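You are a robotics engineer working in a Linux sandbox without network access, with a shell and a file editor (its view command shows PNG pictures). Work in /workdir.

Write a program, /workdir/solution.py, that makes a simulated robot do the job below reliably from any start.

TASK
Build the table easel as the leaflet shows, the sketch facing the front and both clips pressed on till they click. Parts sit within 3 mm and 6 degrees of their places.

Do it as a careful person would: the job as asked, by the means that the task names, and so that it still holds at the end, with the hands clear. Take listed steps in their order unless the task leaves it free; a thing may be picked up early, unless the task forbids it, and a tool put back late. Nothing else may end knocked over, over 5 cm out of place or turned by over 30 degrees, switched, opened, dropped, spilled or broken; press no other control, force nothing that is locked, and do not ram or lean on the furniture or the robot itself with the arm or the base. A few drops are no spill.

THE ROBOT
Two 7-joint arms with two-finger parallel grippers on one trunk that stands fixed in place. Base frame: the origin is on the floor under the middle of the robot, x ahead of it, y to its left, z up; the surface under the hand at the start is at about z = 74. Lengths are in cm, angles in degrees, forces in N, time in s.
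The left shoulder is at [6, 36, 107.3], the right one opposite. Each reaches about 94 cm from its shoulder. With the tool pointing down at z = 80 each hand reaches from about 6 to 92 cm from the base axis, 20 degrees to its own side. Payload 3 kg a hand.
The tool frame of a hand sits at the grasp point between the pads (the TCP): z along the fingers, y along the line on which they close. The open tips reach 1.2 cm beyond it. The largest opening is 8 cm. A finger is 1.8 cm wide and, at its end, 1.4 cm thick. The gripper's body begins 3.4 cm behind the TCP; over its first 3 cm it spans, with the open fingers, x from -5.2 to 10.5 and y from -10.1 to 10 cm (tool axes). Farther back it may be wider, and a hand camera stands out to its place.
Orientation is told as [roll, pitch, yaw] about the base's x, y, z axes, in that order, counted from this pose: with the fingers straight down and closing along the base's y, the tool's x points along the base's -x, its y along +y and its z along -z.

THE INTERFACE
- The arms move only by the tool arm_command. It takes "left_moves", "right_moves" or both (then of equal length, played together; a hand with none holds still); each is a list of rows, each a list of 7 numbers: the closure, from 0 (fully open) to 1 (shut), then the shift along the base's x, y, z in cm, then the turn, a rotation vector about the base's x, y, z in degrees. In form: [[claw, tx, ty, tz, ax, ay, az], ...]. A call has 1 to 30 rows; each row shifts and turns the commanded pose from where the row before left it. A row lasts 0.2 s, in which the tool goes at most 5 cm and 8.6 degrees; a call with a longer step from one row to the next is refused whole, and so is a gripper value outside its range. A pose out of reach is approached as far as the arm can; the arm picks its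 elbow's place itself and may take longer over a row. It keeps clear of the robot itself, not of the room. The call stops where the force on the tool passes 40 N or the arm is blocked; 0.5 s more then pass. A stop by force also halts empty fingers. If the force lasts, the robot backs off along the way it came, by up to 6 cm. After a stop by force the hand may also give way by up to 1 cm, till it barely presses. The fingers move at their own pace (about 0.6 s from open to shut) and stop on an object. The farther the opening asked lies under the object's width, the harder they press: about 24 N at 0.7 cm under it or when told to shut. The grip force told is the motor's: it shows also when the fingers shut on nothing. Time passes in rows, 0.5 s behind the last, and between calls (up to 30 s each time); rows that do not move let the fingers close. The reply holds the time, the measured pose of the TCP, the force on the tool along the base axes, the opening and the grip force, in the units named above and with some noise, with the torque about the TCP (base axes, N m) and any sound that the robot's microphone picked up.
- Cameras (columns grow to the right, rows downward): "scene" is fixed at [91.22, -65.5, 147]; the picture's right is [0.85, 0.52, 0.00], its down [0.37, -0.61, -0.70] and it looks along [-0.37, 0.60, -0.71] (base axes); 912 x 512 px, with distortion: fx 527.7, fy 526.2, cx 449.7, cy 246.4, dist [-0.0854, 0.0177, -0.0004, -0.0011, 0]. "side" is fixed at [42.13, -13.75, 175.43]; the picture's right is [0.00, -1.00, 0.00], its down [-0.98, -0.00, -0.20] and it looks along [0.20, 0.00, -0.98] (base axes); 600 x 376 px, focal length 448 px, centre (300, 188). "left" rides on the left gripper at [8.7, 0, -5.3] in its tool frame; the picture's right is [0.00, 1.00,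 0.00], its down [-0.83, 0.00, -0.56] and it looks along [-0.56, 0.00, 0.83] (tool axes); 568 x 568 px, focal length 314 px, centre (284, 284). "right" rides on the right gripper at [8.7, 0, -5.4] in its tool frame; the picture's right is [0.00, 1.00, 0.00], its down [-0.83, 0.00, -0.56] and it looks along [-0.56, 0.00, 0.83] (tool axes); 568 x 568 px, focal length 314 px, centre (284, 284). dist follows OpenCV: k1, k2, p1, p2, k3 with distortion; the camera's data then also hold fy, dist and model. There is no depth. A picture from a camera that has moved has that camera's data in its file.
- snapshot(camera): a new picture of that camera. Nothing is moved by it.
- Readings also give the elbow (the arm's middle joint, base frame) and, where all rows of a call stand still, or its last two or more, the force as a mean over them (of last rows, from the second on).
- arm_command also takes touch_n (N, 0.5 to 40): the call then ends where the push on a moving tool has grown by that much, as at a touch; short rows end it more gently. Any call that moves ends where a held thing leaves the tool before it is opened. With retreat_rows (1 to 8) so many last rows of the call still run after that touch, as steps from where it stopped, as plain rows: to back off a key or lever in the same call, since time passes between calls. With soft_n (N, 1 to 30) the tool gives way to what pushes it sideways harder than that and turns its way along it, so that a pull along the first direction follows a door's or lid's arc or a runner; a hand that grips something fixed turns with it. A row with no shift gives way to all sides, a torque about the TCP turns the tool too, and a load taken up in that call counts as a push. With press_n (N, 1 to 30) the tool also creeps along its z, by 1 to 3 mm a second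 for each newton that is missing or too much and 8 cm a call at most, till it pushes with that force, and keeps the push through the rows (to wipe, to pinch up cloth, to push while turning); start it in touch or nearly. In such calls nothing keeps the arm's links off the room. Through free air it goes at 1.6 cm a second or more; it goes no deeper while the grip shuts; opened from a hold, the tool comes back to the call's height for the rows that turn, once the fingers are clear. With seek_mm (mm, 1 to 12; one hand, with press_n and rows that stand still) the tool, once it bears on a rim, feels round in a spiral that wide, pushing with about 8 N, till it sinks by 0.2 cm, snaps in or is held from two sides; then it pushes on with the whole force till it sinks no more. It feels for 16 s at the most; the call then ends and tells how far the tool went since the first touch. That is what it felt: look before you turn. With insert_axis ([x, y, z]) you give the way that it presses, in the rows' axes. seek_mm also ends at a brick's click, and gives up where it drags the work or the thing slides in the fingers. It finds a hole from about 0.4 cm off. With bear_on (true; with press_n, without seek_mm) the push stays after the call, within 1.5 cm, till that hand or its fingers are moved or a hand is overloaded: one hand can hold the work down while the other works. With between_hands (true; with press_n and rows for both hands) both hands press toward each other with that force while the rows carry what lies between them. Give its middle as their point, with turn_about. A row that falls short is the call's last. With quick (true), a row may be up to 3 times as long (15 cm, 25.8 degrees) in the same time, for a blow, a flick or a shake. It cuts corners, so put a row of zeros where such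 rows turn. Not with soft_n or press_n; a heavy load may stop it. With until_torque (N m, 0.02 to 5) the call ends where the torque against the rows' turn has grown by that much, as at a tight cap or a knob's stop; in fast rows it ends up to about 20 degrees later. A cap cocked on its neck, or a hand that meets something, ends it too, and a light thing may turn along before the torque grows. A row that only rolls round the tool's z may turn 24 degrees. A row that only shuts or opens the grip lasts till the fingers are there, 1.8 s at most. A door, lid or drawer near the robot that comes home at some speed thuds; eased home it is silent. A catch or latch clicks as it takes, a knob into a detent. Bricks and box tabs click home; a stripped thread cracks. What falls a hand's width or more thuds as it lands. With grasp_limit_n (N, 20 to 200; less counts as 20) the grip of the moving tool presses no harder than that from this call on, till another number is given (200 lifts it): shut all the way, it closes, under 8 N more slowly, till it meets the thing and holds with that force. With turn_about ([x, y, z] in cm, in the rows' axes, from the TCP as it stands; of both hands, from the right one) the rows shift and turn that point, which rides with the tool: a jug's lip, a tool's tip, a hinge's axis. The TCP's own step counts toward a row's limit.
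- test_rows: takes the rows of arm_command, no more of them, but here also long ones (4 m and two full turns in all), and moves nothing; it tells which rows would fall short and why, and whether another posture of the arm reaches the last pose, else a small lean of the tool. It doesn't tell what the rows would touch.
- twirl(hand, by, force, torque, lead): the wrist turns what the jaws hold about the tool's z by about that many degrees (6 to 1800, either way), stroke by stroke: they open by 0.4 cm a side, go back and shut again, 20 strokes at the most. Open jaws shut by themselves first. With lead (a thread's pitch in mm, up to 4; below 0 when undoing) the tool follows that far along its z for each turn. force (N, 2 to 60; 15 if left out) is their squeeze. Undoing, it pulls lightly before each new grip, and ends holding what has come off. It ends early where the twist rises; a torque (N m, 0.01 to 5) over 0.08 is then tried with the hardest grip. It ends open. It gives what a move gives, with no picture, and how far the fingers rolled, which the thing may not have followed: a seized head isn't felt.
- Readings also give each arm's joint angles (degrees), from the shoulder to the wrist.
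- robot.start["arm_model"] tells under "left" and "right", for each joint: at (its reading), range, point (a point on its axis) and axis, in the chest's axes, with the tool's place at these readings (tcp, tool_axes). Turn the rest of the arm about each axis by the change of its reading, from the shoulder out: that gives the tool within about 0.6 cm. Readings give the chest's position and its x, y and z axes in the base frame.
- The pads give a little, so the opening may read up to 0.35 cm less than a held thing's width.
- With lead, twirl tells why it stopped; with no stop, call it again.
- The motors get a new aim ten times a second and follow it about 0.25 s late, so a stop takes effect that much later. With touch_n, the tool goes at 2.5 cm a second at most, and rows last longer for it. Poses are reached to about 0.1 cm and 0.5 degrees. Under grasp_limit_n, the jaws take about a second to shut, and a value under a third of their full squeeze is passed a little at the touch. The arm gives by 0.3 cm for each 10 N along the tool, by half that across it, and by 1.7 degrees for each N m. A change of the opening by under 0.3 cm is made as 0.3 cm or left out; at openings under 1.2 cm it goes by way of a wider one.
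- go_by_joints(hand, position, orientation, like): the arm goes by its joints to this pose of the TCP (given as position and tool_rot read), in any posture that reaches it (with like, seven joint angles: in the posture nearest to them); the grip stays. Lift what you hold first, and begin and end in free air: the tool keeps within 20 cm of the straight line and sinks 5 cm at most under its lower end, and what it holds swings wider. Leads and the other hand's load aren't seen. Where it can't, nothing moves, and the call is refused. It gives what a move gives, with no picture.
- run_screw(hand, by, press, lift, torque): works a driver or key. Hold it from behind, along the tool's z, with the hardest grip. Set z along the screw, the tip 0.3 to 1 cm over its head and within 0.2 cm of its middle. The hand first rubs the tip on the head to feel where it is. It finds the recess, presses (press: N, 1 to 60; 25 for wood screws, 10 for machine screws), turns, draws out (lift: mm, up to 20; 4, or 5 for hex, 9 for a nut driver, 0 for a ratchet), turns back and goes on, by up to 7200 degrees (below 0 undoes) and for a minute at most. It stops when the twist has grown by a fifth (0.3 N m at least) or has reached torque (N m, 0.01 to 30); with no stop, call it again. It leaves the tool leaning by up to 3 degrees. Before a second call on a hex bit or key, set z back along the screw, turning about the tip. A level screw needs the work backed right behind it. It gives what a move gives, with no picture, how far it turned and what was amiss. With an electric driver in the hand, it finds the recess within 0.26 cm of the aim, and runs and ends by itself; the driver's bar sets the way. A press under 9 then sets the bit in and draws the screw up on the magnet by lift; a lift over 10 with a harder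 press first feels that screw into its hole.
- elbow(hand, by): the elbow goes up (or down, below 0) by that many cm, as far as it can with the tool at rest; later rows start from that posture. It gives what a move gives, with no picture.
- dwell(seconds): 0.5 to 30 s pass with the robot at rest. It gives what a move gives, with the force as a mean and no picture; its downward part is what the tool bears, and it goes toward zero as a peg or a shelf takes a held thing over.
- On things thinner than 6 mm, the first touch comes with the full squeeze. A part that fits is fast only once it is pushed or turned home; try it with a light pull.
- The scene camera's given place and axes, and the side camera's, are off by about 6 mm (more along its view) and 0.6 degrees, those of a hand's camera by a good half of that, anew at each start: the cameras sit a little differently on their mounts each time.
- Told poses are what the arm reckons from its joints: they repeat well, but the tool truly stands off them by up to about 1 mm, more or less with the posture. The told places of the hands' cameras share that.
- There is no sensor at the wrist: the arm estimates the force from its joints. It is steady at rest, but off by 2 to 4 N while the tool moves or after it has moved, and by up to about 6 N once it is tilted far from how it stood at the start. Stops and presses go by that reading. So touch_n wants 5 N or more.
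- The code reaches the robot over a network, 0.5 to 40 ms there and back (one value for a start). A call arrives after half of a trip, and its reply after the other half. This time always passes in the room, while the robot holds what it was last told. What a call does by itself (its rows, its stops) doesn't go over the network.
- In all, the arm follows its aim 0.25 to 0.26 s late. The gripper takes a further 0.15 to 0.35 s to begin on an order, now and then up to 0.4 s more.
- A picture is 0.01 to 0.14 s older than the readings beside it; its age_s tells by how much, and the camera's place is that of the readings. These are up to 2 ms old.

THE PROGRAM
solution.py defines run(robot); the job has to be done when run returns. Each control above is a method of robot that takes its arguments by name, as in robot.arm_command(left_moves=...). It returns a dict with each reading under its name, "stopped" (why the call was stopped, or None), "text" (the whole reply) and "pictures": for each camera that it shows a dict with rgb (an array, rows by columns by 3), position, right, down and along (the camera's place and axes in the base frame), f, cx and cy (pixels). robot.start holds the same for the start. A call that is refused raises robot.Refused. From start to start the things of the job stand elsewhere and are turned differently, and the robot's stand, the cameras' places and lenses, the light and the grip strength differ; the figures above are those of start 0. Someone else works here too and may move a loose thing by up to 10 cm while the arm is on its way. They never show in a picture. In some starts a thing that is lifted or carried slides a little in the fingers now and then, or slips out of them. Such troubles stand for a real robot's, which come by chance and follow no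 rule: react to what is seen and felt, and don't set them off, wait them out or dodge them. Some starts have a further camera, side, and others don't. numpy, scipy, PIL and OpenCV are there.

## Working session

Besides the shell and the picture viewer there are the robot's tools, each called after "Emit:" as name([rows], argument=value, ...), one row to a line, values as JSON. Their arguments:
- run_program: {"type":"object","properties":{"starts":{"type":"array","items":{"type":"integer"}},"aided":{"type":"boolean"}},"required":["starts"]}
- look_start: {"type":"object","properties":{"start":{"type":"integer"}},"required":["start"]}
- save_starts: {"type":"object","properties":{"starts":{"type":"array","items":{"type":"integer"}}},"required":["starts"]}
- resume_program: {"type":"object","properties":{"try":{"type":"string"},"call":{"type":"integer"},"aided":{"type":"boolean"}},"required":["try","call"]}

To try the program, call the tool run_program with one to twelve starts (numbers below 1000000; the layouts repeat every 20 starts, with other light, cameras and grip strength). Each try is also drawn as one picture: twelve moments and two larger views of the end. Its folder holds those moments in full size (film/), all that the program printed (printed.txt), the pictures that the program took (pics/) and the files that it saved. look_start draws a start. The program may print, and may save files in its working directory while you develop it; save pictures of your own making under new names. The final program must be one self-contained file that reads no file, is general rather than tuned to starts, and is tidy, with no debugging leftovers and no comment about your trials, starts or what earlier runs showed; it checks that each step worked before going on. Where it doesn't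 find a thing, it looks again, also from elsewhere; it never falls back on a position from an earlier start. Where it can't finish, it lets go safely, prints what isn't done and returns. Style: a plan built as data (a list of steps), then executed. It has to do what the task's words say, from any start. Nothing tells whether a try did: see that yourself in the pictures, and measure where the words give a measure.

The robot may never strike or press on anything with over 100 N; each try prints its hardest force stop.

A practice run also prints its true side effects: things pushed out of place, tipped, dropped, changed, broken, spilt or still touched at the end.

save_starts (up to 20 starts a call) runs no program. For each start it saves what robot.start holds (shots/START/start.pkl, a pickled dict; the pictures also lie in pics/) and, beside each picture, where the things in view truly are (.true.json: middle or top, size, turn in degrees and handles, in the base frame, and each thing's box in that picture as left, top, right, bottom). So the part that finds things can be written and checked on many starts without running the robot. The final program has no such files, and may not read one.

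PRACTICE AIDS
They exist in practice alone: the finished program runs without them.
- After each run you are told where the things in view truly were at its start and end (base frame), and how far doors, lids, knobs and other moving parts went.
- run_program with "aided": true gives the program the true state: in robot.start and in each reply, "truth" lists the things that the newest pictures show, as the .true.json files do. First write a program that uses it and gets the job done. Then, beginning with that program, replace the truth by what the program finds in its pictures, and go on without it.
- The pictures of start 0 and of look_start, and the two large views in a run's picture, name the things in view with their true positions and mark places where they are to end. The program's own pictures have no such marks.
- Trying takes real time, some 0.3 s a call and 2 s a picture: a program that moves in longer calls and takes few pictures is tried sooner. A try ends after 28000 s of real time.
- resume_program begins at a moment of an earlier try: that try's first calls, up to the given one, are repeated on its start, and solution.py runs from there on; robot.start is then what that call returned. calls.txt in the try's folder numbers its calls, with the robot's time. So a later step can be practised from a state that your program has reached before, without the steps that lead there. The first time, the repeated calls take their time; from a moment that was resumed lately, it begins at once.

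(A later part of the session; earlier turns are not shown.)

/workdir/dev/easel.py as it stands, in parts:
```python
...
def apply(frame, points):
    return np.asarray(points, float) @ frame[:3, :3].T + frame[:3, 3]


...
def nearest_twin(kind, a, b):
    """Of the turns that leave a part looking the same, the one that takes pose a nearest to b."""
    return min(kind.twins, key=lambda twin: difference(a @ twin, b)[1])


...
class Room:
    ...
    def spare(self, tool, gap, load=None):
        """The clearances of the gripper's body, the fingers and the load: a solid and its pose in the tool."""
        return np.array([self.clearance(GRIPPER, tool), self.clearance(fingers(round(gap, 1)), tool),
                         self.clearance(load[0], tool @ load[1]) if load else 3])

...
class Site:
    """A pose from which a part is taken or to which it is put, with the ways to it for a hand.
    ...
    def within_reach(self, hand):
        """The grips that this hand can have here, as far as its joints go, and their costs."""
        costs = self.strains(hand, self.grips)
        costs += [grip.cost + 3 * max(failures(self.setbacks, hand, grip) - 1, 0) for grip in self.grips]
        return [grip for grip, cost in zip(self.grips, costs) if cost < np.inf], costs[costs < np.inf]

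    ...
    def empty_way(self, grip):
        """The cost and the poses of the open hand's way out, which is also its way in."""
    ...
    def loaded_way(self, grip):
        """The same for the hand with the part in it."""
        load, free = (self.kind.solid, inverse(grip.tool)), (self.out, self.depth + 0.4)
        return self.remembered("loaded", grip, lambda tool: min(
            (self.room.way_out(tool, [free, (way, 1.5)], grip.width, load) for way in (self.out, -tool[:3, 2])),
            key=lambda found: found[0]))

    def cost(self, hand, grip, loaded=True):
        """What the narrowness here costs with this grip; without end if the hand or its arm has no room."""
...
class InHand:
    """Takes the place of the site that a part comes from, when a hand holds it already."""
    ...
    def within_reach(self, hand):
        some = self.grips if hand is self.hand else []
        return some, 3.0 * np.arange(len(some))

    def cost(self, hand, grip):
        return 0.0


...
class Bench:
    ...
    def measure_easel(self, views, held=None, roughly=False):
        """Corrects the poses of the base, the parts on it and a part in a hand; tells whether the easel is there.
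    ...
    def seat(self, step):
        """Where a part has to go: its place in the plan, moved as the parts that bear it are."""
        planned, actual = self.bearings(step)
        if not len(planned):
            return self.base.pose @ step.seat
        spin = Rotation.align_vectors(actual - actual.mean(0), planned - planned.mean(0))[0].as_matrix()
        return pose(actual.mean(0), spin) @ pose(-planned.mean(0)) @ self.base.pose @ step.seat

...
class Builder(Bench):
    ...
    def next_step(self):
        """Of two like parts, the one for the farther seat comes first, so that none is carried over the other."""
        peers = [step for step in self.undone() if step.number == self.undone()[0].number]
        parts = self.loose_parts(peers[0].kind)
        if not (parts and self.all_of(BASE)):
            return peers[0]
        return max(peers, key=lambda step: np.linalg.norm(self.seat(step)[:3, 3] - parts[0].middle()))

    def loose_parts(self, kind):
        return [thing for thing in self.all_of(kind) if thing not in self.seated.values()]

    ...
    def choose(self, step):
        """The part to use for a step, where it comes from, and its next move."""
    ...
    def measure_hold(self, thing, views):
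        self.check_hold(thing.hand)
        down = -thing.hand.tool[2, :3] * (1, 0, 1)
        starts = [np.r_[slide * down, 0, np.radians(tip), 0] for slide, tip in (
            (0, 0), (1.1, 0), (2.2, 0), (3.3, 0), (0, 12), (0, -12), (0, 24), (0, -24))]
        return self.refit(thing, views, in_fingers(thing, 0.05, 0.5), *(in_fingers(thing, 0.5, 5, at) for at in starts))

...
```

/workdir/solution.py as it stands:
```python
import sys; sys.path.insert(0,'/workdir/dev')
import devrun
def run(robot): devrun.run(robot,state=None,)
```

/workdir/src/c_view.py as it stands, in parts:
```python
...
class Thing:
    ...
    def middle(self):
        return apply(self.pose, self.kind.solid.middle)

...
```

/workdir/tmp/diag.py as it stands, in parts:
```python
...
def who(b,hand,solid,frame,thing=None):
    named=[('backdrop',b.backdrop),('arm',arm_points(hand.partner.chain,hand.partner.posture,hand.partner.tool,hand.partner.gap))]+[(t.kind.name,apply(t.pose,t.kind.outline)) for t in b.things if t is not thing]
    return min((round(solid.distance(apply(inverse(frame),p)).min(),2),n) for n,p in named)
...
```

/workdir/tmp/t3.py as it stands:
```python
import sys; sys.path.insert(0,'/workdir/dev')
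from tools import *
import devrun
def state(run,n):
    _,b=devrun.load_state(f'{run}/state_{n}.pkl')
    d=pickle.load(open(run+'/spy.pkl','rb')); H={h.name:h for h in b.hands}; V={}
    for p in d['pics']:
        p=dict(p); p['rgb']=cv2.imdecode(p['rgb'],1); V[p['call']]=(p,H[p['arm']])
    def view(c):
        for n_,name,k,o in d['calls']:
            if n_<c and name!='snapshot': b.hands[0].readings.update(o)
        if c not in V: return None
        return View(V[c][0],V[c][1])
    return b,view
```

```bash
cd /workdir; cat > tmp/v8.py <<'E'
import sys,glob; sys.path.insert(0,'/workdir/tmp')
from diag import *
b,view=state('runs/036_start43',225); step=b.next_step(); t=b.loose_parts(RAIL)[0]
print(t.pose, t.middle(), apply(t.pose,RAIL.solid.corners)[:,2].min())
room=b.room(t); src=Site(RAIL,t.pose,room,taking=True)
for h in b.hands:
    gs,cs=src.within_reach(h); o=np.argsort(cs)[:6]
    for i in o:
        g=gs[i]; print(h.name,round(cs[i],1),g.tool[:3,3],room.spare(src.tool(g),src.gap(g)),src.empty_way(g)[0],src.loaded_way(g)[0])
b,view=state('runs/036_start39',400); step=b.next_step(); t,src,m=b.choose(step); print(m.action)
for c in (404,405):
  v=view(c)
  if v: 
    b.measure_easel([v],roughly=True); b.measure_hold(t,[v])
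for grace in (0,.12):
  room=b.room(t); room.grace=grace
  site=Site(CUP,b.seat(step)@nearest_twin(CUP,b.seat(step),m.site.frame),room,Z,m.site.depth)
  for g in InHand(t,room).grips:
    tool=site.tool(g); print(site.room.spare(tool,site.gap(g)),who(b,m.hand,GRIPPER,tool,t),site.empty_way(g)[0],site.loaded_way(g)[0],site.cost(m.hand,g))
E
python3 tmp/v8.py; awk '$1>=400 && $1<=405' runs/036_start39/log.txt | cut -c1-200
```

```text
[[-0.02  0.01 -1.   51.92]
 [-1.    0.    0.02 16.18]
 [ 0.    1.    0.01 74.37]
 [ 0.    0.    0.    1.  ]] [50.52 16.2  74.39] 73.91622606879001
left 1.0 [0.   0.95 1.4 ] [2.68 0.1  3.  ] inf inf
left 1.1 [0.17 1.06 1.4 ] [2.31 0.1  3.  ] inf inf
left 1.1 [-0.17  1.06  1.4 ] [2.47 0.1  3.  ] inf inf
left 1.1 [-0.17  1.06  1.4 ] [2.47 0.1  3.  ] inf inf
left 1.2 [2.   0.95 1.4 ] [2.68 0.11 3.  ] inf inf
left 1.2 [-2.    0.95  1.4 ] [2.89 0.1  3.  ] inf inf
right 1.6 [0.   0.95 1.4 ] [2.68 0.1  3.  ] inf inf
right 1.7 [0.17 1.06 1.4 ] [2.31 0.1  3.  ] inf inf
right 1.7 [-0.17  1.06  1.4 ] [2.47 0.1  3.  ] inf inf
right 1.8 [2.   0.95 1.4 ] [2.68 0.11 3.  ] inf inf
right 1.9 [2.17 1.06 1.4 ] [2.11 0.11 3.  ] inf inf
right 1.9 [1.83 1.06 1.4 ] [2.47 0.11 3.  ] inf inf
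put in
[0.78 1.65 3.  ] (np.float64(0.78), 'board') 0.57845286869747 inf inf
[0.71 1.64 3.  ] (np.float64(0.71), 'board') 0.6808761778418018 inf inf
[0.78 1.65 3.  ] (np.float64(0.78), 'board') 0.57845286869747 1.010471426063846 1.5889242947613162
[0.71 1.64 3.  ] (np.float64(0.71), 'board') 0.6808761778418018 inf inf
400 518s measure si 0.92/172 si 0.88/58 ra 0.99/178 ra 0.90/233 le 0.79/229 bo 0.94/435 cl 0.97/130 cl 1.00/12 ba 0.85/529 [0 0.03 -0.01]
400 518s   seated left side [-0.01 -0.03 0.01 -0.01 0.13 0.08]
400 518s   seated right side [-0.01 -0.06 -0.01 -0.09 0.42 -0.06]
400 518s   seated low rail [0.03 -0.07 0 0.12 -0.02 -0.12]
400 518s   seated top rail [0.04 -0.04 0.02 0.09 0.12 0.13]
400 518s   seated ledge [0.02 -0.06 0.01 0.21 0.09 0.05]
400 518s   seated board [-0.21 -0.28 -0.04 -1.04 0.13 -0.04]
400 518s   seated left clip [-0.16 0.01 -0.03 -0.32 -0.08 0.04]
400 518s   seated right clip [-0.23 0.01 -0.02 0.02 -0.25 -0.17]
400 518s ==== cup
400 518s way cup put in right [-1.09 0 4.62] 3.6 15.06 [49.47 -10.13 74.86] None
405 527s measure si 0.00/0 si 0.94/51 ra 1.00/18 ra 0.00/0 le 0.81/125 bo 0.89/110 cl 0.00/0 cl 1.00/8 ba 0.83/217
405 527s measure si 0.00/0 si 0.94/50 ra 1.00/17 ra 0.00/0 le 0.82/125 bo 0.89/111 cl 0.00/0 cl 1.00/8 ba 0.84/217 cu 0.89/114
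405 527s at [13.81] [[2.53 0.02]] 0
405 527s PRINT Looking again, because there is no room for the hand at the seat.
405 527s TROUBLE there is no room for the hand at the seat
```

```bash
cd /workdir; for d in runs/036_start* runs/034_start{24,27,28,29,30,31}; do echo "$(basename $d) rel $(awk '/====/{s=$4} s=="board"&&$3=="released"{print $5}' $d/log.txt | tr '\n' ' ') c: $(awk '$3=="centre"{printf "%s ",$4} $3=="released"&&c{printf "| ";c=0} $3=="centre"{c=1}' $d/log.txt) end: $(grep 'seated board' $d/log.txt | tail -1 | cut -d[ -f2) $(grep 'seated .* clip' $d/log.txt | tail -2 | cut -d[ -f2 | cut -d' ' -f1-3| tr '\n' ';')"; done; cat runs/036_start39/printed.txt
```

```text
036_start32 rel [0.05  c: 0.09 0.01 | 0.11 0.05 |  end: -0.08 -0.31 -0.1 -1.16 0.12 0.03] -0.06 0.01 0;-0.05 0.02 -0.08;
036_start33 rel [0.04  c: 0.15 0.11 0.07 | 0.07 |  end: 0.1 -0.23 -0.04 -1.03 0.01 0.29] 0.09 0.01 0;0.1 0.07 -0.01;
036_start34 rel [-0.04  c: 0.2 0.15 0.1 | 0.11 0.08 0.02 |  end: 0.16 -0.27 -0.07 -1.08 -0.02 0.14] 0.15 0.03 -0.03;0.13 0.04 -0.03;
036_start35 rel [0.03  c: 0.11 0.11 0.07 | 0.15 0.1 0.1 |  end: 0.16 -0.32 -0.08 -1.19 -0.09 0.02] 0.14 -0.02 -0.1;0.14 -0.01 -0.06;
036_start36 rel [0.11  c: 0.16 0.06 | 0.35 0.25 0.15 |  end: 0 -0.28 -0.06 -1.16 0.09 0.02] 0.02 0.01 -0.05;0.05 0.02 -0.05;
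036_start37 rel [0.01  c: 0.04 | 0.1 0.07 |  end: -0.08 -0.29 -0.07 -1.35 0.05 0.07] -0.09 0.06 -0.04;-0.07 0.11 -0.07;
036_start38 rel [0.02  c: -0.16 -0.09 -0.05 | -0.26 -0.19 -0.09 |  end: -0.15 -0.27 -0.07 -1.19 0.06 0.02] -0.15 0.05 -0.05;-0.1 0.06 -0.08;
036_start39 rel [-0.01  c: -0.05 | -0.1 -0.12 -0.06 |  end: -0.22 -0.29 -0.09 -1.16 0.02 0] -0.22 0.01 -0.06;-0.21 0.03 -0.09;
036_start40 rel [-0.03  c: 0.04 | 0.09 0.02 |  end: -0.07 -0.29 -0.08 -1.24 0.04 -0.03] -0.03 0.05 -0.07;-0.03 0.03 -0.04;
036_start41 rel [-0.01  c: -0.02 | 0.01 |  end: -0.11 -0.29 -0.09 -1.25 0.07 0.06] -0.14 0.04 0.01;-0.13 0.06 -0.09;
036_start42 rel [-0.01  c: -0.09 -0.06 | 0.04 |  end: -0.02 -0.28 -0.07 -1.34 0.1 0.19] -0.01 0.09 -0.04;-0.06 0.09 -0.02;
036_start43 rel  c:  end:  
034_start24 rel [0.04  c: -0.01 | 0.08 0.02 |  end: -0.01 -0.28 -0.04 -1.17 0.03 0.07] -0.02 0.01 -0.06;0.03 0.04 -0.08;
034_start27 rel [0.02  c: -0.17 -0.11 -0.01 | 0.1 0.08 |  end: 0.03 -0.16 -0.03 -0.63 0.01 0] 0 0 0;0 -0.01 -0.02;
034_start28 rel [0.04  c: 0.41 0.14 0.1 | 0.21 0.11 0.07 |  end: 0.12 -0.27 -0.09 -1.15 -0.09 0.1] 0.08 0.03 -0.09;0.11 0.03 -0.1;
034_start29 rel [-0.05  c: -0.02 | 0.22 0.19 0.11 |  end: 0.11 -0.29 -0.07 -1.14 -0.24 0.1] 0.01 0.02 -0.12;0.07 0.09 -0.04;
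034_start30 rel [0.05  c: 0.29 0.18 0.09 | 0.03 |  end: 0.11 -0.28 -0.06 -1.11 -0.1 -0.02] 0.05 0.03 -0.05;0.1 0.03 -0.03;
034_start31 rel [0.02  c: 0.06 | 0.01 |  end: -0.05 -0.32 -0.09 -1.21 -0.1 0.02] -0.06 0.02 -0.11;-0.07 0.03 -0.07;
The easel is built.
```

```bash
cd /workdir; ls; wc -l src/*; cat tmp/ed.py; cat dev/final.py; cat dev/stub.sh; cat dev/build.sh
```

```text
dev
pics
runs
shots
solution.py
src
start0
tmp
   191 src/a_geometry.py
    63 src/b_parts.py
   133 src/c_view.py
   265 src/d_fit.py
   159 src/e_find.py
   180 src/f_arm.py
   109 src/g_room.py
   345 src/h_grips.py
   300 src/i_bench.py
   412 src/j_work.py
    56 src/k_plan.py
  2213 total
def sub(f,a,b,n=1):
    p='/workdir/src/'+[x for x in __import__('os').listdir('/workdir/src') if x.startswith(f+'_')][0]
    s=open(p).read()
    assert s.count(a)>=1,(f,a[:60])
    assert n!=1 or s.count(a)==1,(f,'many',a[:60])
    open(p,'w').write(s.replace(a,b))
def between(f,a,b,new):
    p='/workdir/src/'+[x for x in __import__('os').listdir('/workdir/src') if x.startswith(f+'_')][0]
    s=open(p).read()
    assert s.count(a)==1,(f,a[:60],s.count(a))
    i=s.index(a); j=len(s) if b is None else s.index(b,i+1)
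    open(p,'w').write(s[:i]+new+s[j:])
"""Builds solution.py from src, without the development notes."""
import ast,subprocess,sys
subprocess.run(['/workdir/dev/build.sh'])
src=open('/workdir/dev/easel.py').read()
def strip(src):
    tree=ast.parse(src); lines=src.split('\n'); drop=set()
    def isnote(n): return isinstance(n,ast.Expr) and isinstance(n.value,ast.Call) and getattr(n.value.func,'id','')=='note'
    for n in ast.walk(tree):
        if isnote(n): drop|=set(range(n.lineno-1,n.end_lineno))
        if isinstance(n,ast.FunctionDef) and n.name in('note','miss'):
            drop|=set(range(n.lineno-1,n.end_lineno+(2 if n.name=='note' else 1)))
    for i,l in enumerate(lines):
        if l.rstrip().endswith('# dev'): drop.add(i)
    return '\n'.join(l for i,l in enumerate(lines) if i not in drop)
out=strip(src); ast.parse(out)
open(sys.argv[1] if len(sys.argv)>1 else '/workdir/solution.py','w').write(out)
print(len(out.split('\n')),'lines; long:',[i+1 for i,l in enumerate(out.split('\n')) if len(l)>120])
#!/bin/bash
# usage: stub.sh [state file] [more arguments]
/workdir/dev/build.sh
if [ -z "$1" ]; then S=None; else S="'/workdir/$1'"; fi
echo "import sys; sys.path.insert(0,'/workdir/dev')
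import devrun
def run(robot): devrun.run(robot,state=$S,$2)" > /workdir/solution.py
#!/bin/bash
cat /workdir/src/[a-z]_*.py > /workdir/dev/easel.py
```

```bash
cd /workdir; cat src/a_geometry.py src/b_parts.py
```

```text
"""Builds the table easel: sides, rails, ledge, board, clips and cup, in the leaflet's order.

The hand cameras find the parts by colour, then fit the edges of their models. Every part is
measured again in the fingers, against its seat, before it is put in, and checked afterwards.
Lengths are in cm and poses are 4 x 4 matrices.
"""
import contextlib
import functools
import itertools
from collections import Counter, namedtuple

import cv2
import numpy as np
from scipy import ndimage
from scipy.spatial import cKDTree
from scipy.spatial.distance import cdist
from scipy.spatial.transform import Rotation

# ---------------------------------------------------------------------------- poses

X, Y, Z = np.eye(3)
TOOL_DOWN = np.diag([-1.0, 1.0, -1.0])


def pose(position=(0, 0, 0), axes=np.eye(3)):
    result = np.eye(4)
    result[:3, :3], result[:3, 3] = axes, position
    return result


def turn(axis, degrees):
    return Rotation.from_rotvec(np.radians(degrees) * np.asarray(axis, float)).as_matrix()


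def inverse(frame):
    return pose(-frame[:3, :3].T @ frame[:3, 3], frame[:3, :3].T)


def apply(frame, points):
    return np.asarray(points, float) @ frame[:3, :3].T + frame[:3, 3]


def shifted(frame, shift):
    return pose(frame[:3, 3] + shift, frame[:3, :3])


def from_twist(twist):
    """Pose from a shift and a rotation vector in radians."""
    return pose(twist[:3], Rotation.from_rotvec(twist[3:]).as_matrix())


def to_twist(frame):
    return np.r_[frame[:3, 3], Rotation.from_matrix(frame[:3, :3]).as_rotvec()]


def rigid(frame):
    """The same pose, rid of the rounding errors that repeated products pile up."""
    return from_twist(to_twist(frame))


def difference(a, b):
    """Distance in cm and angle in degrees between two poses."""
    twist = to_twist(inverse(a) @ b)
    return np.linalg.norm(twist[:3]), np.degrees(np.linalg.norm(twist[3:]))


def unit(vector):
    return vector / np.maximum(np.linalg.norm(vector, axis=-1, keepdims=True), 1e-9)


# ---------------------------------------------------------------------------- solids

BLOCK_EDGES = [(i, i | bit) for bit in (1, 2, 4) for i in range(8) if not i & bit]
BLOCK_FACES = [[i for i in range(8) if bool(i & bit) == far] for bit in (4, 2, 1) for far in (False, True)]


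def block(x, y, z):
    """The eight corners of a box with the given ranges."""
    return np.array(list(itertools.product(x, y, z)), float)


def taper(x, y, z, top_x=None, top_y=None):
    """A block whose second z face has other ranges than its first."""
    corners = block(x, y, z)
    corners[1::2] = block(top_x or x, top_y or y, z)[1::2]
    return corners


def carved(x, y, height, pockets):
    """Blocks of a slab with pockets, each given as (x range, y range, height of its floor)."""
    blocks = []
    cuts = sorted({*x, *(v for pocket in pockets for v in pocket[0])})
    for strip in zip(cuts, cuts[1:]):
        start = y[0]
        for _, span, floor in sorted((p for p in pockets if p[0][0] < np.mean(strip) < p[0][1]),
                                     key=lambda p: p[1]):
            blocks += [block(strip, (start, span[0]), (0, height)), block(strip, span, (0, floor))]
            start = span[1]
        blocks.append(block(strip, (start, y[1]), (0, height)))
    return [b for b in blocks if np.ptp(b, axis=0).min() > 1e-6]


def around(middle, width):
    return middle - width / 2, middle + width / 2


class Solid:
    """A union of convex blocks."""

    def __init__(self, blocks):
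        self.blocks = np.array(blocks)
        faces = self.blocks[:, BLOCK_FACES]
        normals = unit(np.cross(faces[:, :, 3] - faces[:, :, 0], faces[:, :, 2] - faces[:, :, 1]))
        outward = faces.mean(2) - self.blocks.mean(1)[:, None]
        self.normals = normals * np.sign((normals * outward).sum(-1, keepdims=True))
        self.offsets = (self.normals * faces.mean(2)).sum(-1)
        self.corners = self.blocks.reshape(-1, 3)
        self.low, self.high = self.corners.min(0), self.corners.max(0)
        self.middle = (self.low + self.high) / 2
        self.radius = np.linalg.norm(self.high - self.low) / 2

    def distance(self, points):
        """A lower bound of each point's distance from the solid, negative inside."""
        beyond = np.asarray(points) @ self.normals.reshape(-1, 3).T - self.offsets.ravel()
        return beyond.reshape(*beyond.shape[:-1], *self.offsets.shape).max(-1).min(-1)

    def hit(self, origin, rays):
        """Where each ray first enters the solid, in lengths of that ray."""
        slope = rays @ self.normals.reshape(-1, 3).T
        slope[np.abs(slope) < 1e-9] = 1e-9
        at = (self.offsets.ravel() - self.normals.reshape(-1, 3) @ origin) / slope
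        enter = np.where(slope < 0, at, -np.inf).reshape(len(rays), -1, 6).max(-1)
        leave = np.where(slope > 0, at, np.inf).reshape(len(rays), -1, 6).min(-1)
        return np.where((leave - enter > 5e-4) & (enter > 0), enter, np.inf).min(-1)

    def skin(self, spacing):
        """Points on the outer surface and their normals."""
        points, normals = [], []
        for corners, face_normals in zip(self.blocks, self.normals):
            for face, normal in zip(BLOCK_FACES, face_normals):
                a, b, c, d = corners[face]
                u, v = ((np.arange(n) + 0.5) / n for n in
                        np.ceil(np.linalg.norm([b - a, c - a], axis=1) / spacing))
                u, v = (w.reshape(-1, 1) for w in np.meshgrid(u, v))
                grid = (a * (1 - u) + b * u) * (1 - v) + (c * (1 - u) + d * u) * v
                grid = grid[self.distance(grid + 0.01 * normal) > 0]
                points.append(grid)
                normals.append(np.tile(normal, (len(grid), 1)))
        return np.vstack(points), np.vstack(normals)

    def creases(self):
        """The straight edges of the surface, as pairs of ends, and the way in which each one juts out."""
        angles = (np.arange(16) + 0.5) * np.pi / 8
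        lines = {}
        for corners in self.blocks:
            for i, j in BLOCK_EDGES:
                way = unit(corners[j] - corners[i])
                length = np.linalg.norm(corners[j] - corners[i])
                cuts = np.unique(np.clip((self.corners - corners[i]) @ way, 0, length).round(5))
                u = unit(np.cross(way, np.eye(3)[np.abs(way).argmin()]))
                ring = 0.01 * (np.outer(np.cos(angles), u) + np.outer(np.sin(angles), np.cross(way, u)))
                for a, b in zip(cuts, cuts[1:]):
                    inside = self.distance(corners[i] + way * (a + b) / 2 + ring) < 0
                    if inside.sum() not in (0, 7, 8, 9, 16):
                        at, jut = corners[i] @ way, -unit(ring[inside].sum(0)) * (inside.sum() < 8)
                        key = tuple(np.r_[way, corners[i] - at * way, jut].round(4) + 0.0)
                        lines.setdefault(key, []).append([at + a, at + b])
        edges, juts = [], []
        for key, spans in lines.items():
            merged = []
            for a, b in sorted(spans):
                if merged and a <= merged[-1][1] + 1e-3:
                    merged[-1][1] = max(merged[-1][1], b)
                else:
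                    merged.append([a, b])
            edges += [np.array(key[3:6]) + np.outer(span, key[:3]) for span in merged]
            juts += [key[6:]] * len(merged)
        return np.array(edges), np.array(juts)

    def outline(self, spacing):
        """Points along all edges and over the faces, for clearance tests."""
        edges = [np.linspace(a, b, int(np.linalg.norm(b - a) / spacing) + 2) for a, b in self.creases()[0]]
        return np.vstack(edges + [self.skin(2 * spacing)[0]])


def flipped(blocks, height):
    return [b[[1, 0, 3, 2, 5, 4, 7, 6]] * (1, 1, -1) + (0, 0, height) for b in blocks]


def mirrored(blocks):
    return blocks + [b[[2, 3, 0, 1, 6, 7, 4, 5]] * (1, -1, 1) for b in blocks]


# ---------------------------------------------------------------------------- the kit

class Kind:
    """A sort of part. Its origin is under its middle; x runs to the easel's right, y to its back."""

    def __init__(self, name, colour, blocks, symmetry=1, sheet=None, rounding=0.04):
        self.name, self.colour, self.solid, self.rounding = name, colour, Solid(blocks), rounding
        self.edges, self.juts = self.solid.creases()
        self.skin, self.skin_normals = self.solid.skin(0.5)
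        self.papered = np.zeros(len(self.skin), bool)
        if sheet is not None:
            self.edges = np.vstack([self.edges, sheet[[(0, 1), (1, 5), (5, 4), (4, 0)]]])
            self.juts = np.vstack([self.juts, np.zeros((4, 3))])
            self.papered = Solid([sheet]).distance(self.skin) < 0
        self.outline = self.solid.outline(0.5)
        self.twins = [pose(axes=turn(Z, 360 * i / symmetry)) for i in range(symmetry)]

    def inset(self, edges, normals):
        """How far from the sharp edges the rounded ones appear, along these normals to the lines of sight."""
        jut = np.sqrt(2) * (self.juts[edges] * normals).sum(1)
        return self.rounding * np.where(np.abs(jut) > 1, np.sign(jut) - jut, -0.3 * jut)


THICK = around(0, 0.9)
BASE = Kind("base", "red wood", carved(around(0, 24), around(0, 15), 2.0, [
    (around(-8.5, 1.0), around(0, 12.1), 0.8),
    (around(3.5, 1.0), around(0, 12.1), 0.8),
    (around(9.2, 3.7), around(3.0, 3.7), 0.8)]), rounding=0.1)
SIDE = Kind("side", "pale wood", [
    block(THICK, (-6, -5.5), (0, 4.3)),
    block(THICK, (-5.5, 3.6), (0, 3.6)),
    taper(THICK, (-2.35, 3.6), (3.6, 13.6), top_y=(0.4, 3.6)),
    taper(THICK, (0.4, 1.7), (13.6, 15), top_y=(0.785, 1.7)),
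    block(THICK, (2.7, 3.6), (13.6, 15)),
    block(THICK, (3.6, 4.3), (0, 4.6)),
    block(THICK, (4.3, 5.3), (0, 3.2)),
    block(THICK, (5.3, 6), (0, 4.6))])
RAIL = Kind("rail", "pale wood", flipped(carved(around(0, 16), THICK, 2.8, [
    (around(x, 1.02), THICK, 1.4) for x in (-6, 6)]), 2.8), symmetry=2)
LEDGE = Kind("ledge", "red wood", flipped(carved(around(0, 19), around(0, 2.9), 1.6, [
    (around(x, 1.06), around(0, 2.9), 1.0) for x in (-6, 6)]), 1.6)
    + [b + (0, 0, 1.6) for b in carved(around(0, 19), (-1.45, 0.55), 0.7, [
        (around(0, 18.05), (-1.1, 0.2), 0.0)])])
BOARD = Kind("board", "brown wood", carved(around(0, 19), around(0, 0.6), 15.5, [
    (around(x, 3.2), around(0, 0.6), 15.0) for x in (-5.5, 5.5)]),
    sheet=block(around(0, 17.1), (-0.33, -0.29), (1.5, 14.45)), rounding=0.02)
CLIP = Kind("clip", "red", flipped(carved(around(0, 3), around(0, 1.3), 2.6, [
    (around(0, 3), around(0, 0.7), 1.2)]), 2.6), symmetry=2, rounding=0.12)
CUP = Kind("cup", "blue", carved(around(0, 3.6), around(0, 3.6), 6.0, [
    (around(0, 3.1), around(0, 3.1), 0.3)]), symmetry=4)
RACK = Kind("rack", "dark wood", carved(around(0, 17), around(0, 25), 1.8, [
    *((around(x, 1.04), around(5, 12.2), 0.6) for x in (-4, 4)),
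    *((around(0, 16.2), around(y, 1.04), 0.8) for y in (-5, -10))]))
HOLDER = Kind("holder", "dark wood", carved(around(0, 20), around(0, 12), 2.0, [
    (around(0, 19.2), around(4, 0.74), 0.5)]) + [block(around(0, 14), around(-3.2, 0.6), (2, 4))])

# What the stands are made to hold, and where.
STORED = {
    RACK: [(SIDE, pose((x, 5, 0.6))) for x in (-4, 4)] + [(RAIL, pose((0, y, 0.8))) for y in (-5, -10)],
    HOLDER: [(BOARD, pose((0, 4, 0.5)))] + [(CLIP, pose((x, -3.2, 2.6))) for x in (-4, 4)],
}
```

```bash
cd /workdir; cat src/c_view.py src/d_fit.py
```

```text
# ---------------------------------------------------------------------------- things and pictures

TABLE = 74.0
# Shades of each material: logarithms of red to green, blue to green and brightness, against the table's.
SHADES = {
    "table": [(0, 0, 0), (0, 0, -0.6), (0.04, 0.02, 0.25)],
    "paper": [(0.18, 0.05, 0.7), (0.18, 0.03, 0.2), (0.17, 0.03, -0.5), (0.14, 0, -1.3)],
    "red wood": [(0.55, -0.15, -0.2), (0.48, -0.06, -0.1), (0.4, 0.02, 0.1), (0.32, 0.08, 0.35),
                 (0.55, -0.2, -1.0), (0.68, -0.2, -1.2), (0.45, -0.2, -1.3)],
    "pale wood": [(0.34, -0.18, 0.3), (0.36, -0.25, -0.1), (0.38, -0.33, -0.4), (0.36, -0.35, -0.9)],
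    "brown wood": [(0.39, -0.12, 0), (0.4, -0.24, -0.6), (0.31, -0.09, -0.45), (0.39, -0.29, -0.95)],
    "dark wood": [(0.34, -0.05, -0.2), (0.35, -0.1, -0.6), (0.35, -0.2, -0.9), (0.33, -0.18, -1.3)],
    "red": [(0.62, 0.12, 0.3), (0.78, 0.08, 0.1), (0.93, 0.03, -0.1), (1.08, 0, -0.2), (1.25, -0.05, -0.3),
            (0.9, -0.15, -0.9), (1.08, -0.18, -1.0), (1.27, -0.2, -1.0)],
    "blue": [(-0.03, 0.27, -0.1), (-0.15, 0.38, -0.4), (-0.33, 0.47, -0.7), (-0.28, 0.32, -1.1), (-0.2, 0.17, -1.6)],
}
SHADE_SPREAD = np.float32([0.06, 0.06, 0.35])


class Thing:
    """One part and where it is believed to be: on its own, or in a hand."""

    def __init__(self, kind, frame):
        self.kind, self.frame, self.hand, self.grip = kind, frame, None, None
        self.setbacks = []

    @property
    def pose(self):
        return self.hand.tool @ self.frame if self.hand else self.frame

    def middle(self):
        return apply(self.pose, self.kind.solid.middle)

    def pass_to(self, hand):
        self.frame, self.hand = inverse(hand.tool) @ self.pose if hand else self.pose, hand


GRIPPER = Solid([
    taper((-3.2, 3.2), (-10.3, 10.3), (-11, -3.4), top_x=(-2.1, 2.1)),
    block((-5.3, -2), (-1.6, 1.6), (-8.3, -4.5)),
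    block((7.3, 11.2), (-1.4, 1.4), (-8.4, -4.4)),
    taper((2, 5), (-0.6, 0.6), (-10.2, -6.6), top_x=(7, 9)),
    block((-4.5, 4.5), (-4.5, 4.5), (-22, -11)),
    block((-3.2, 3.2), (-8.6, 8.6), (-16, -11))])
PALM = Solid([block((-2.2, 2.4), (-11, 11), (-6, -3.2))])


@functools.cache
def fingers(gap, margin=0.0):
    y, m = gap / 2, margin
    return Solid(mirrored([block((-0.9 - m, 0.9 + m), (y - m, y + 1.4 + m), (-1.0 - m, 1.2 + m)),
                           taper((-1.05 - m, 1.05 + m), (y + 1.0 - m, y + 2.6 + m), (-3.6, -1.0),
                                 top_x=(-0.9 - m, 0.9 + m), top_y=(y + 0.6 - m, y + 1.5 + m))]))


def camera_pose(picture):
    axes = np.c_[picture["right"], picture["down"], picture["along"]]
    return pose(picture["position"], Rotation.from_matrix(axes).as_matrix())


class View:
    """A picture from a hand's camera."""

    def __init__(self, picture, hand):
        self.hand, self.f = hand, picture["f"]
        self.centre = np.array([picture["cx"], picture["cy"]]) - 0.5
        self.rgb = np.asarray(picture["rgb"], np.float32)
        self.tool = pose(hand.tool[:3, 3], (camera_pose(picture) @ inverse(hand.told_mount))[:3, :3])
        self.partner_tool = hand.partner.tool
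        self.fingers, self.partner_fingers = (fingers(round(each.gap, 1), 0.12) for each in (hand, hand.partner))
        logs = np.log(cv2.GaussianBlur(self.rgb, (0, 0), 0.8) + 8)
        self.shades = logs @ np.float32([[1, 0, 1 / 3], [-1, -1, 1 / 3], [0, 1, 1 / 3]])
        self.likenesses = None

    def camera(self):
        return self.tool @ self.hand.mount

    def project(self, points):
        return self.centre + self.f * points[..., :2] / np.maximum(points[..., 2:], 0.5)

    def rays(self, pixels):
        return np.concatenate([(pixels - self.centre) / self.f, np.ones_like(pixels[..., :1])], axis=-1)

    def contains(self, pixels, border=5):
        return ((pixels > border) & (pixels < np.array(self.rgb.shape[1::-1]) - 1 - border)).all(-1)

    def likeness(self, colour):
        """How much each pixel looks like this material, from 0 to 1."""
        if self.likenesses is None:
            shades = ((self.shades - self.hand.table_shade) / SHADE_SPREAD).reshape(-1, 3)
            square, odds = (shades * shades) @ np.ones(3, np.float32), {}
            for name, typical in SHADES.items():
                nearest = np.min([t @ t - shades @ (2 * t) for t in np.float32(typical) / SHADE_SPREAD], axis=0)
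                odds[name] = (1 + (square + nearest).reshape(self.rgb.shape[:2]) / 5) ** -4
            best = np.max(list(odds.values()), axis=0) + 1e-3
            self.likenesses = {name: value / best for name, value in odds.items()}
        return self.likenesses[colour]

    def edges_near(self, pixels, normals, reach, colour, inside):
        """The offsets and strengths of the strongest edges on the line across each point."""
        steps = np.arange(-reach - 3, reach + 4)
        lines = pixels[:, None] + steps[:, None] * normals[:, None]
        along = (normals @ [[0, 1], [-1, 0]])[:, None]
        profile = sum(sample(self.rgb, lines + k * along) for k in (-1.5, 0, 1.5)) / 3
        slope = np.linalg.norm(profile[:, 3:-1] - profile[:, 1:-3], axis=-1)
        before, here, after = slope[:, :-2], slope[:, 1:-1], slope[:, 2:]
        peak = (here >= before) & (here > after) & self.contains(lines[:, 3:-3], 1)
        offsets = steps[3:-3] + 0.5 * (before - after) / np.minimum(before - 2 * here + after, -1e-3) * peak
        contrast = (here / (8 + 0.08 * np.linalg.norm(profile[:, 3:-3], axis=-1))) ** 2
        like = sample(self.likeness(colour), lines)
        strengths = peak * contrast / (1 + contrast)
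        for side, within in zip((like[:, :-6] + like[:, 1:-5], like[:, 5:-1] + like[:, 6:]), inside):
            strengths = strengths * np.where(within[:, None], 0.3 + 0.35 * side, 1 - 0.15 * side)
        best = np.argsort(-strengths, axis=1)[:, :3 + reach // 4]
        return np.take_along_axis(offsets, best, 1), np.take_along_axis(strengths, best, 1)


def sample(image, pixels):
    """The image's values at a two-dimensional array of pixel places."""
    return cv2.remap(image, pixels.astype(np.float32), None, cv2.INTER_LINEAR)


def first_hit(solids, rays):
    """Where rays from the camera first meet one of these solids, each given with its pose in the camera."""
    first, ways = np.full(len(rays), np.inf), unit(rays)
    for solid, frame in solids:
        centre = apply(frame, solid.middle)
        near = centre @ centre - (ways @ centre) ** 2 < solid.radius ** 2
        if near.any():
            first[near] = np.minimum(first[near], solid.hit(inverse(frame)[:3, 3], rays[near] @ frame[:3, :3]))
    return first


# ---------------------------------------------------------------------------- fitting edges

EDGE_ERROR = 0.012
TRUST = 2.0
# The shifts and turns that some parts are free to make in their seats. The others sway with the sides.
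PLAY = {SIDE: ((0.05, 0.06, 0.04), (0.4, 2.0, 0.4)), BOARD: ((0.3, 0.2, 0.05), (1.0, 0.4, 0.4)),
        CLIP: ((0.3, 0.1, 0.06), 1.0)}


class Unknown:
    """A small motion of something about a frame, with the value and the spread expected of it."""

    def __init__(self, frame, shift, degrees, expected=np.zeros(6), start=np.zeros(6)):
        self.frame, self.expected, self.twist = frame, expected, start
        self.spread = np.r_[np.broadcast_to(shift, 3), np.radians(np.broadcast_to(degrees, 3))]

    def motion(self):
        return self.frame @ from_twist(self.twist) @ inverse(self.frame)


def at_rest(thing, shift, degrees):
    """A part may have slid and turned on what it stands on; a thin one may lean in its slot."""
    if np.abs(thing.pose[2, :3]).max() < 0.985:
        return loose(thing, shift, degrees)
    if thing.pose[2, 2] < 0.5:
        return Unknown(pose(thing.middle()), (shift, shift, 0.05), (0.3, 0.3, degrees))
    leaning = np.where(thing.kind.solid.high[1::-1] < 0.7, min(degrees, 2), 0.12)
    return Unknown(thing.pose, (shift, shift, 0.04), (*leaning, degrees))


def in_fingers(thing, shift, degrees, start=np.zeros(6)):
    """A part may slide along the pads and turn about their middle, but it stays flat against them."""
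    pads, rock = pose(0.3 * Z), thing.grip.rock
    flat = to_twist(inverse(thing.frame @ thing.grip.tool @ pads) @ pads) * (0, 1, 0, 1, 0, 1)
    return Unknown(pads, (shift, 0.1, shift), (rock, degrees, rock), flat + start, start)


def in_seat(thing, seat):
    """A part has a little play about its seat."""
    back = min((to_twist(inverse(thing.pose) @ seat @ twin) for twin in thing.kind.twins), key=np.linalg.norm)
    sway = 0.05 + 0.02 * (seat[2, 3] - TABLE)
    return Unknown(thing.pose, *PLAY.get(thing.kind, ((sway, 0.06, 0.04), 0.4)), back)


def loose(thing, shift, degrees):
    return Unknown(pose(thing.middle(), thing.pose[:3, :3]), shift, degrees)


# For every point: how the unknowns move it, the offsets and strengths of the picture's edges near it, the
# pixels in a centimetre, the edge that it lies on, and the direction in the part along which it measures.
EdgePoints = namedtuple("EdgePoints", "slopes offsets strengths scale edges ways")


def joined(rows):
    return EdgePoints(*map(np.concatenate, zip(*(points for _, points in rows)))) if rows else None


class Fit:
    """Moves things, and if asked the cameras, till their edges lie on those of the pictures.

    `unknowns` maps each thing, hand (for its camera's mount) or view (for the arm's error in
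    that picture) to an Unknown. Things that ride on another one name it in `carried`.
    """

    def __init__(self, views, unknowns, scene, carried=None):
        self.views, self.unknowns, self.carried = views, unknowns, carried or {}
        self.things = [key for key in unknowns if isinstance(key, Thing)]
        self.things += [thing for thing in self.carried if thing not in unknowns]
        self.scene = list(dict.fromkeys(self.things + list(scene)))
        self.columns = {key: slice(6 * i, 6 * i + 6) for i, key in enumerate(unknowns)}
        self.spread = np.concatenate([u.spread for u in unknowns.values()] + [[]])

    def motion(self, key):
        return self.unknowns[key].motion() if key in self.unknowns else np.eye(4)

    def frames(self, view):
        """The tool's frame and the world's, as this view's camera has them."""
        tool = inverse(self.motion(view.hand) @ view.hand.mount)
        return tool, tool @ inverse(view.tool @ self.motion(view))

    def parent(self, thing, view):
        """The frame in which a thing's pose is kept, as this view's camera has it."""
        tool, world = self.frames(view)
        if thing.hand:
            return tool if thing.hand is view.hand else world @ view.partner_tool
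        return world @ self.motion(self.carried.get(thing))

    def seen_pose(self, thing, view):
        return self.parent(thing, view) @ self.motion(thing) @ thing.frame

    def slopes(self, thing, view, points, pull):
        """How each unknown moves the picture of these points along `pull`."""
        tool, world = self.frames(view)
        movers = [(thing, self.parent(thing, view), 1), (view.hand, tool, -1)]
        if thing.hand is not view.hand:
            movers += [(view, tool, -1), (self.carried.get(thing), world, 1)]
        slopes = np.zeros((len(points), len(self.spread)))
        for key, parent, sign in movers:
            if key in self.unknowns:
                frame = parent @ self.unknowns[key].frame
                arm = points - apply(frame, self.unknowns[key].twist[:3])
                slopes[:, self.columns[key]] = sign * np.c_[pull @ frame[:3, :3],
                                                            np.cross(arm, pull) @ frame[:3, :3]]
        return slopes

    def hiders(self, view):
        tool, world = self.frames(view)
        return [(thing.kind.solid, self.seen_pose(thing, view)) for thing in self.scene] + [
            (PALM, tool), (view.fingers, tool), (GRIPPER, world @ view.partner_tool),
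            (view.partner_fingers, world @ view.partner_tool)]

    def visible(self, view, points):
        """Which of these points, given in the camera's frame, are in the picture and not hidden."""
        keep = (points[:, 2] > 2) & view.contains(view.project(points))
        keep[keep] = first_hit(self.hiders(view), points[keep]) > 0.997
        return keep

    def samples(self, view, thing, spacing):
        """Visible points on a thing's edges: place, pixel, edge normal in the picture, edge number."""
        ends = apply(self.seen_pose(thing, view), thing.kind.edges)
        numbers = np.flatnonzero(ends[:, :, 2].max(1) > 2)
        ends = ends[numbers]
        lengths = np.linalg.norm(np.diff(view.project(ends), axis=1)[:, 0], axis=1)
        counts = np.clip((lengths - 2) / spacing, 0, 60).round().astype(int)
        edge = np.repeat(np.arange(len(ends)), counts)
        part = (np.arange(len(edge)) - np.repeat(counts.cumsum() - counts, counts) + 1) / (counts[edge] + 1)
        way = ends[edge, 1] - ends[edge, 0]
        points = ends[edge, 0] + part[:, None] * way
        pixels = view.project(points)
        along = unit(view.project(points + 1e-3 * way) - pixels)
        keep = self.visible(view, points)
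        return points[keep], pixels[keep], along[keep] @ [[0, 1], [-1, 0]], numbers[edge[keep]]

    def measure(self, reach, spacing, apart):
        """The edge points of each thing in each picture."""
        rows = []
        for view in self.views:
            for thing in self.things:
                points, pixels, normals, edges = self.samples(view, thing, spacing)
                keep = uncrowded(pixels, normals, apart)
                points, pixels, normals, edges = points[keep], pixels[keep], normals[keep], edges[keep]
                if len(points) < 3:
                    continue
                pull = np.c_[normals, -(normals * points[:, :2]).sum(1) / points[:, 2]] * view.f / points[:, 2:]
                frame = self.seen_pose(thing, view)
                inside = [np.isfinite(thing.kind.solid.hit(
                    inverse(frame)[:3, 3], view.rays(pixels + side * normals) @ frame[:3, :3])) for side in (-2, 2)]
                offsets, strengths = view.edges_near(pixels, normals, reach, thing.kind.colour, inside)
                scale, ways = np.linalg.norm(pull, axis=1), unit(pull) @ frame[:3, :3]
                offsets -= (scale * thing.kind.inset(edges, ways))[:, None]
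                rows.append((thing, EdgePoints(self.slopes(thing, view, points, pull), offsets, strengths,
                                               scale, edges, ways)))
        return rows

    def twists(self):
        return np.concatenate([u.twist for u in self.unknowns.values()])

    def step(self, change):
        for key, unknown in self.unknowns.items():
            unknown.twist = unknown.twist + change[self.columns[key]]

    def settle(self, data, change, widths):
        """Robust least squares from `change` on, each point drawn to its best edge nearby.

        The points of one edge may all be a little out together, as its look depends on the light.
        """
        slopes, offsets, strengths, scale, edges, _ = data
        rows, firsts = np.arange(len(slopes)), np.flatnonzero(np.diff(edges, prepend=-1))
        twists = np.concatenate([u.twist - u.expected for u in self.unknowns.values()])
        for width in widths:
            misses = offsets - (slopes @ change)[:, None]
            weights = strengths * np.exp(-0.5 * (misses / width) ** 2)
            best = weights.argmax(1)
            weight = TRUST * weights[rows, best] / max(width, 1.0) ** 2
            both, bias = np.c_[slopes, offsets[rows, best]], EDGE_ERROR * scale
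            common = np.add.reduceat(both * (weight * bias)[:, None], firsts)
            sums = (both.T * weight) @ both - (common.T / (1 + np.add.reduceat(weight * bias ** 2, firsts))) @ common
            normal = sums[:-1, :-1] + np.diag(self.spread ** -2)
            change = np.linalg.solve(normal, sums[:-1, -1] - twists / self.spread ** 2)
        return change, weights[rows, best].sum() - 0.5 * (((twists + change) / self.spread) ** 2).sum()

    def search(self, reach):
        """Tries many motions within the expected spread and takes the best."""
        data = joined(self.measure(reach, 7, 0))
        if data is None:
            return self
        slopes, offsets, strengths = data[:3]
        width = max(1.5, reach / 9)
        table = (strengths[:, :, None] * np.exp(
            -0.5 * ((offsets[:, :, None] - np.arange(-reach - 1, reach + 2)) / width) ** 2)).max(1)
        table[:, [0, -1]] = 0
        trials = np.random.default_rng(0).normal(size=(2500, len(self.spread))) * self.spread
        trials[0] = 0
        cells = np.clip(np.rint(trials @ slopes.T) + reach + 1, 0, 2 * reach + 2).astype(int)
        scores = table[np.arange(len(table)), cells].sum(1)
        seeds = trials[np.r_[0, np.argsort(-scores)[:14]]]
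        widths = np.geomspace(1.5 * width, 1.1, 8)
        self.step(max((self.settle(data, seed, widths) for seed in seeds), key=lambda found: found[1])[0])
        return self

    def refine(self, rounds=((6, 2.5), (4, 1.2))):
        for reach, width in rounds:
            data = joined(self.measure(reach, 4, 3.5))
            if data is not None:
                self.step(self.settle(data, np.zeros(len(self.spread)), np.geomspace(width, 0.8, 5))[0])
        return self

    def support(self, wary=True):
        """For each thing, the share of its edge points that the pictures confirm, and their number.

        If wary, the edges across each axis count on their own too: a bar's long edges can't outvote its ends then.
        """
        rows, result = self.measure(4, 4, 3.5), dict.fromkeys(self.things, (0.0, 0))
        for thing in self.things:
            data = joined([row for row in rows if row[0] is thing])
            if data is not None:
                found, weights = (data.strengths * (np.abs(data.offsets) < 1.2)).max(1) > 0.25, data.ways ** 2
                by_axis = (found @ weights + 6 * found.mean()) / (weights.sum(0) + 6)
                result[thing] = min(found.mean(), by_axis.min() + 0.2 if wary else 1), len(found)
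                self.detail = getattr(self, "detail", {}) | {thing: (found.mean(), by_axis)}  # dev
        return result

    def colouring(self, thing):
        """How well the pictures show a thing's own colours on its faces, from 0 to 1."""
        kind, total, weight = thing.kind, 0.0, 1e-9
        for view in self.views:
            frame = self.seen_pose(thing, view)
            points = apply(frame, kind.skin)
            area = -(kind.skin_normals @ frame[:3, :3].T * unit(points)).sum(1) / (points ** 2).sum(1)
            keep = np.flatnonzero(area > 0)
            keep = keep[self.visible(view, points[keep])]
            if len(keep):
                own, paper = (sample(view.likeness(colour), view.project(points[keep])[None])[0]
                              for colour in (kind.colour, "paper"))
                total += np.where(kind.papered[keep], paper, own) @ area[keep]
                weight += area[keep].sum()
        return total / weight

    def quality(self, thing):
        share, count = self.support()[thing]
        return share * count / (count + 4) * self.colouring(thing)

    def commit(self):
        for thing in self.things:
            thing.frame = rigid(self.motion(self.carried.get(thing)) @ self.motion(thing) @ thing.frame)
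        for key, unknown in self.unknowns.items():
            if isinstance(key, View):
                key.tool = key.tool @ unknown.motion()
            elif not isinstance(key, Thing):
                key.mount = unknown.motion() @ key.mount
            unknown.twist = np.zeros(6)
        return self


def uncrowded(pixels, normals, apart):
    """Leaves out the points that have another, parallel edge so near that the two blur together."""
    keep = np.ones(len(pixels), bool)
    if apart and len(pixels):
        i, j = cKDTree(pixels).query_pairs(apart + 1.5, output_type="ndarray").T
        across = np.abs(((pixels[i] - pixels[j]) * normals[i]).sum(1))
        crowded = (np.abs((normals[i] * normals[j]).sum(1)) > 0.9) & (across > 0.7) & (across < apart)
        keep[i[crowded]] = keep[j[crowded]] = False
    return keep
```

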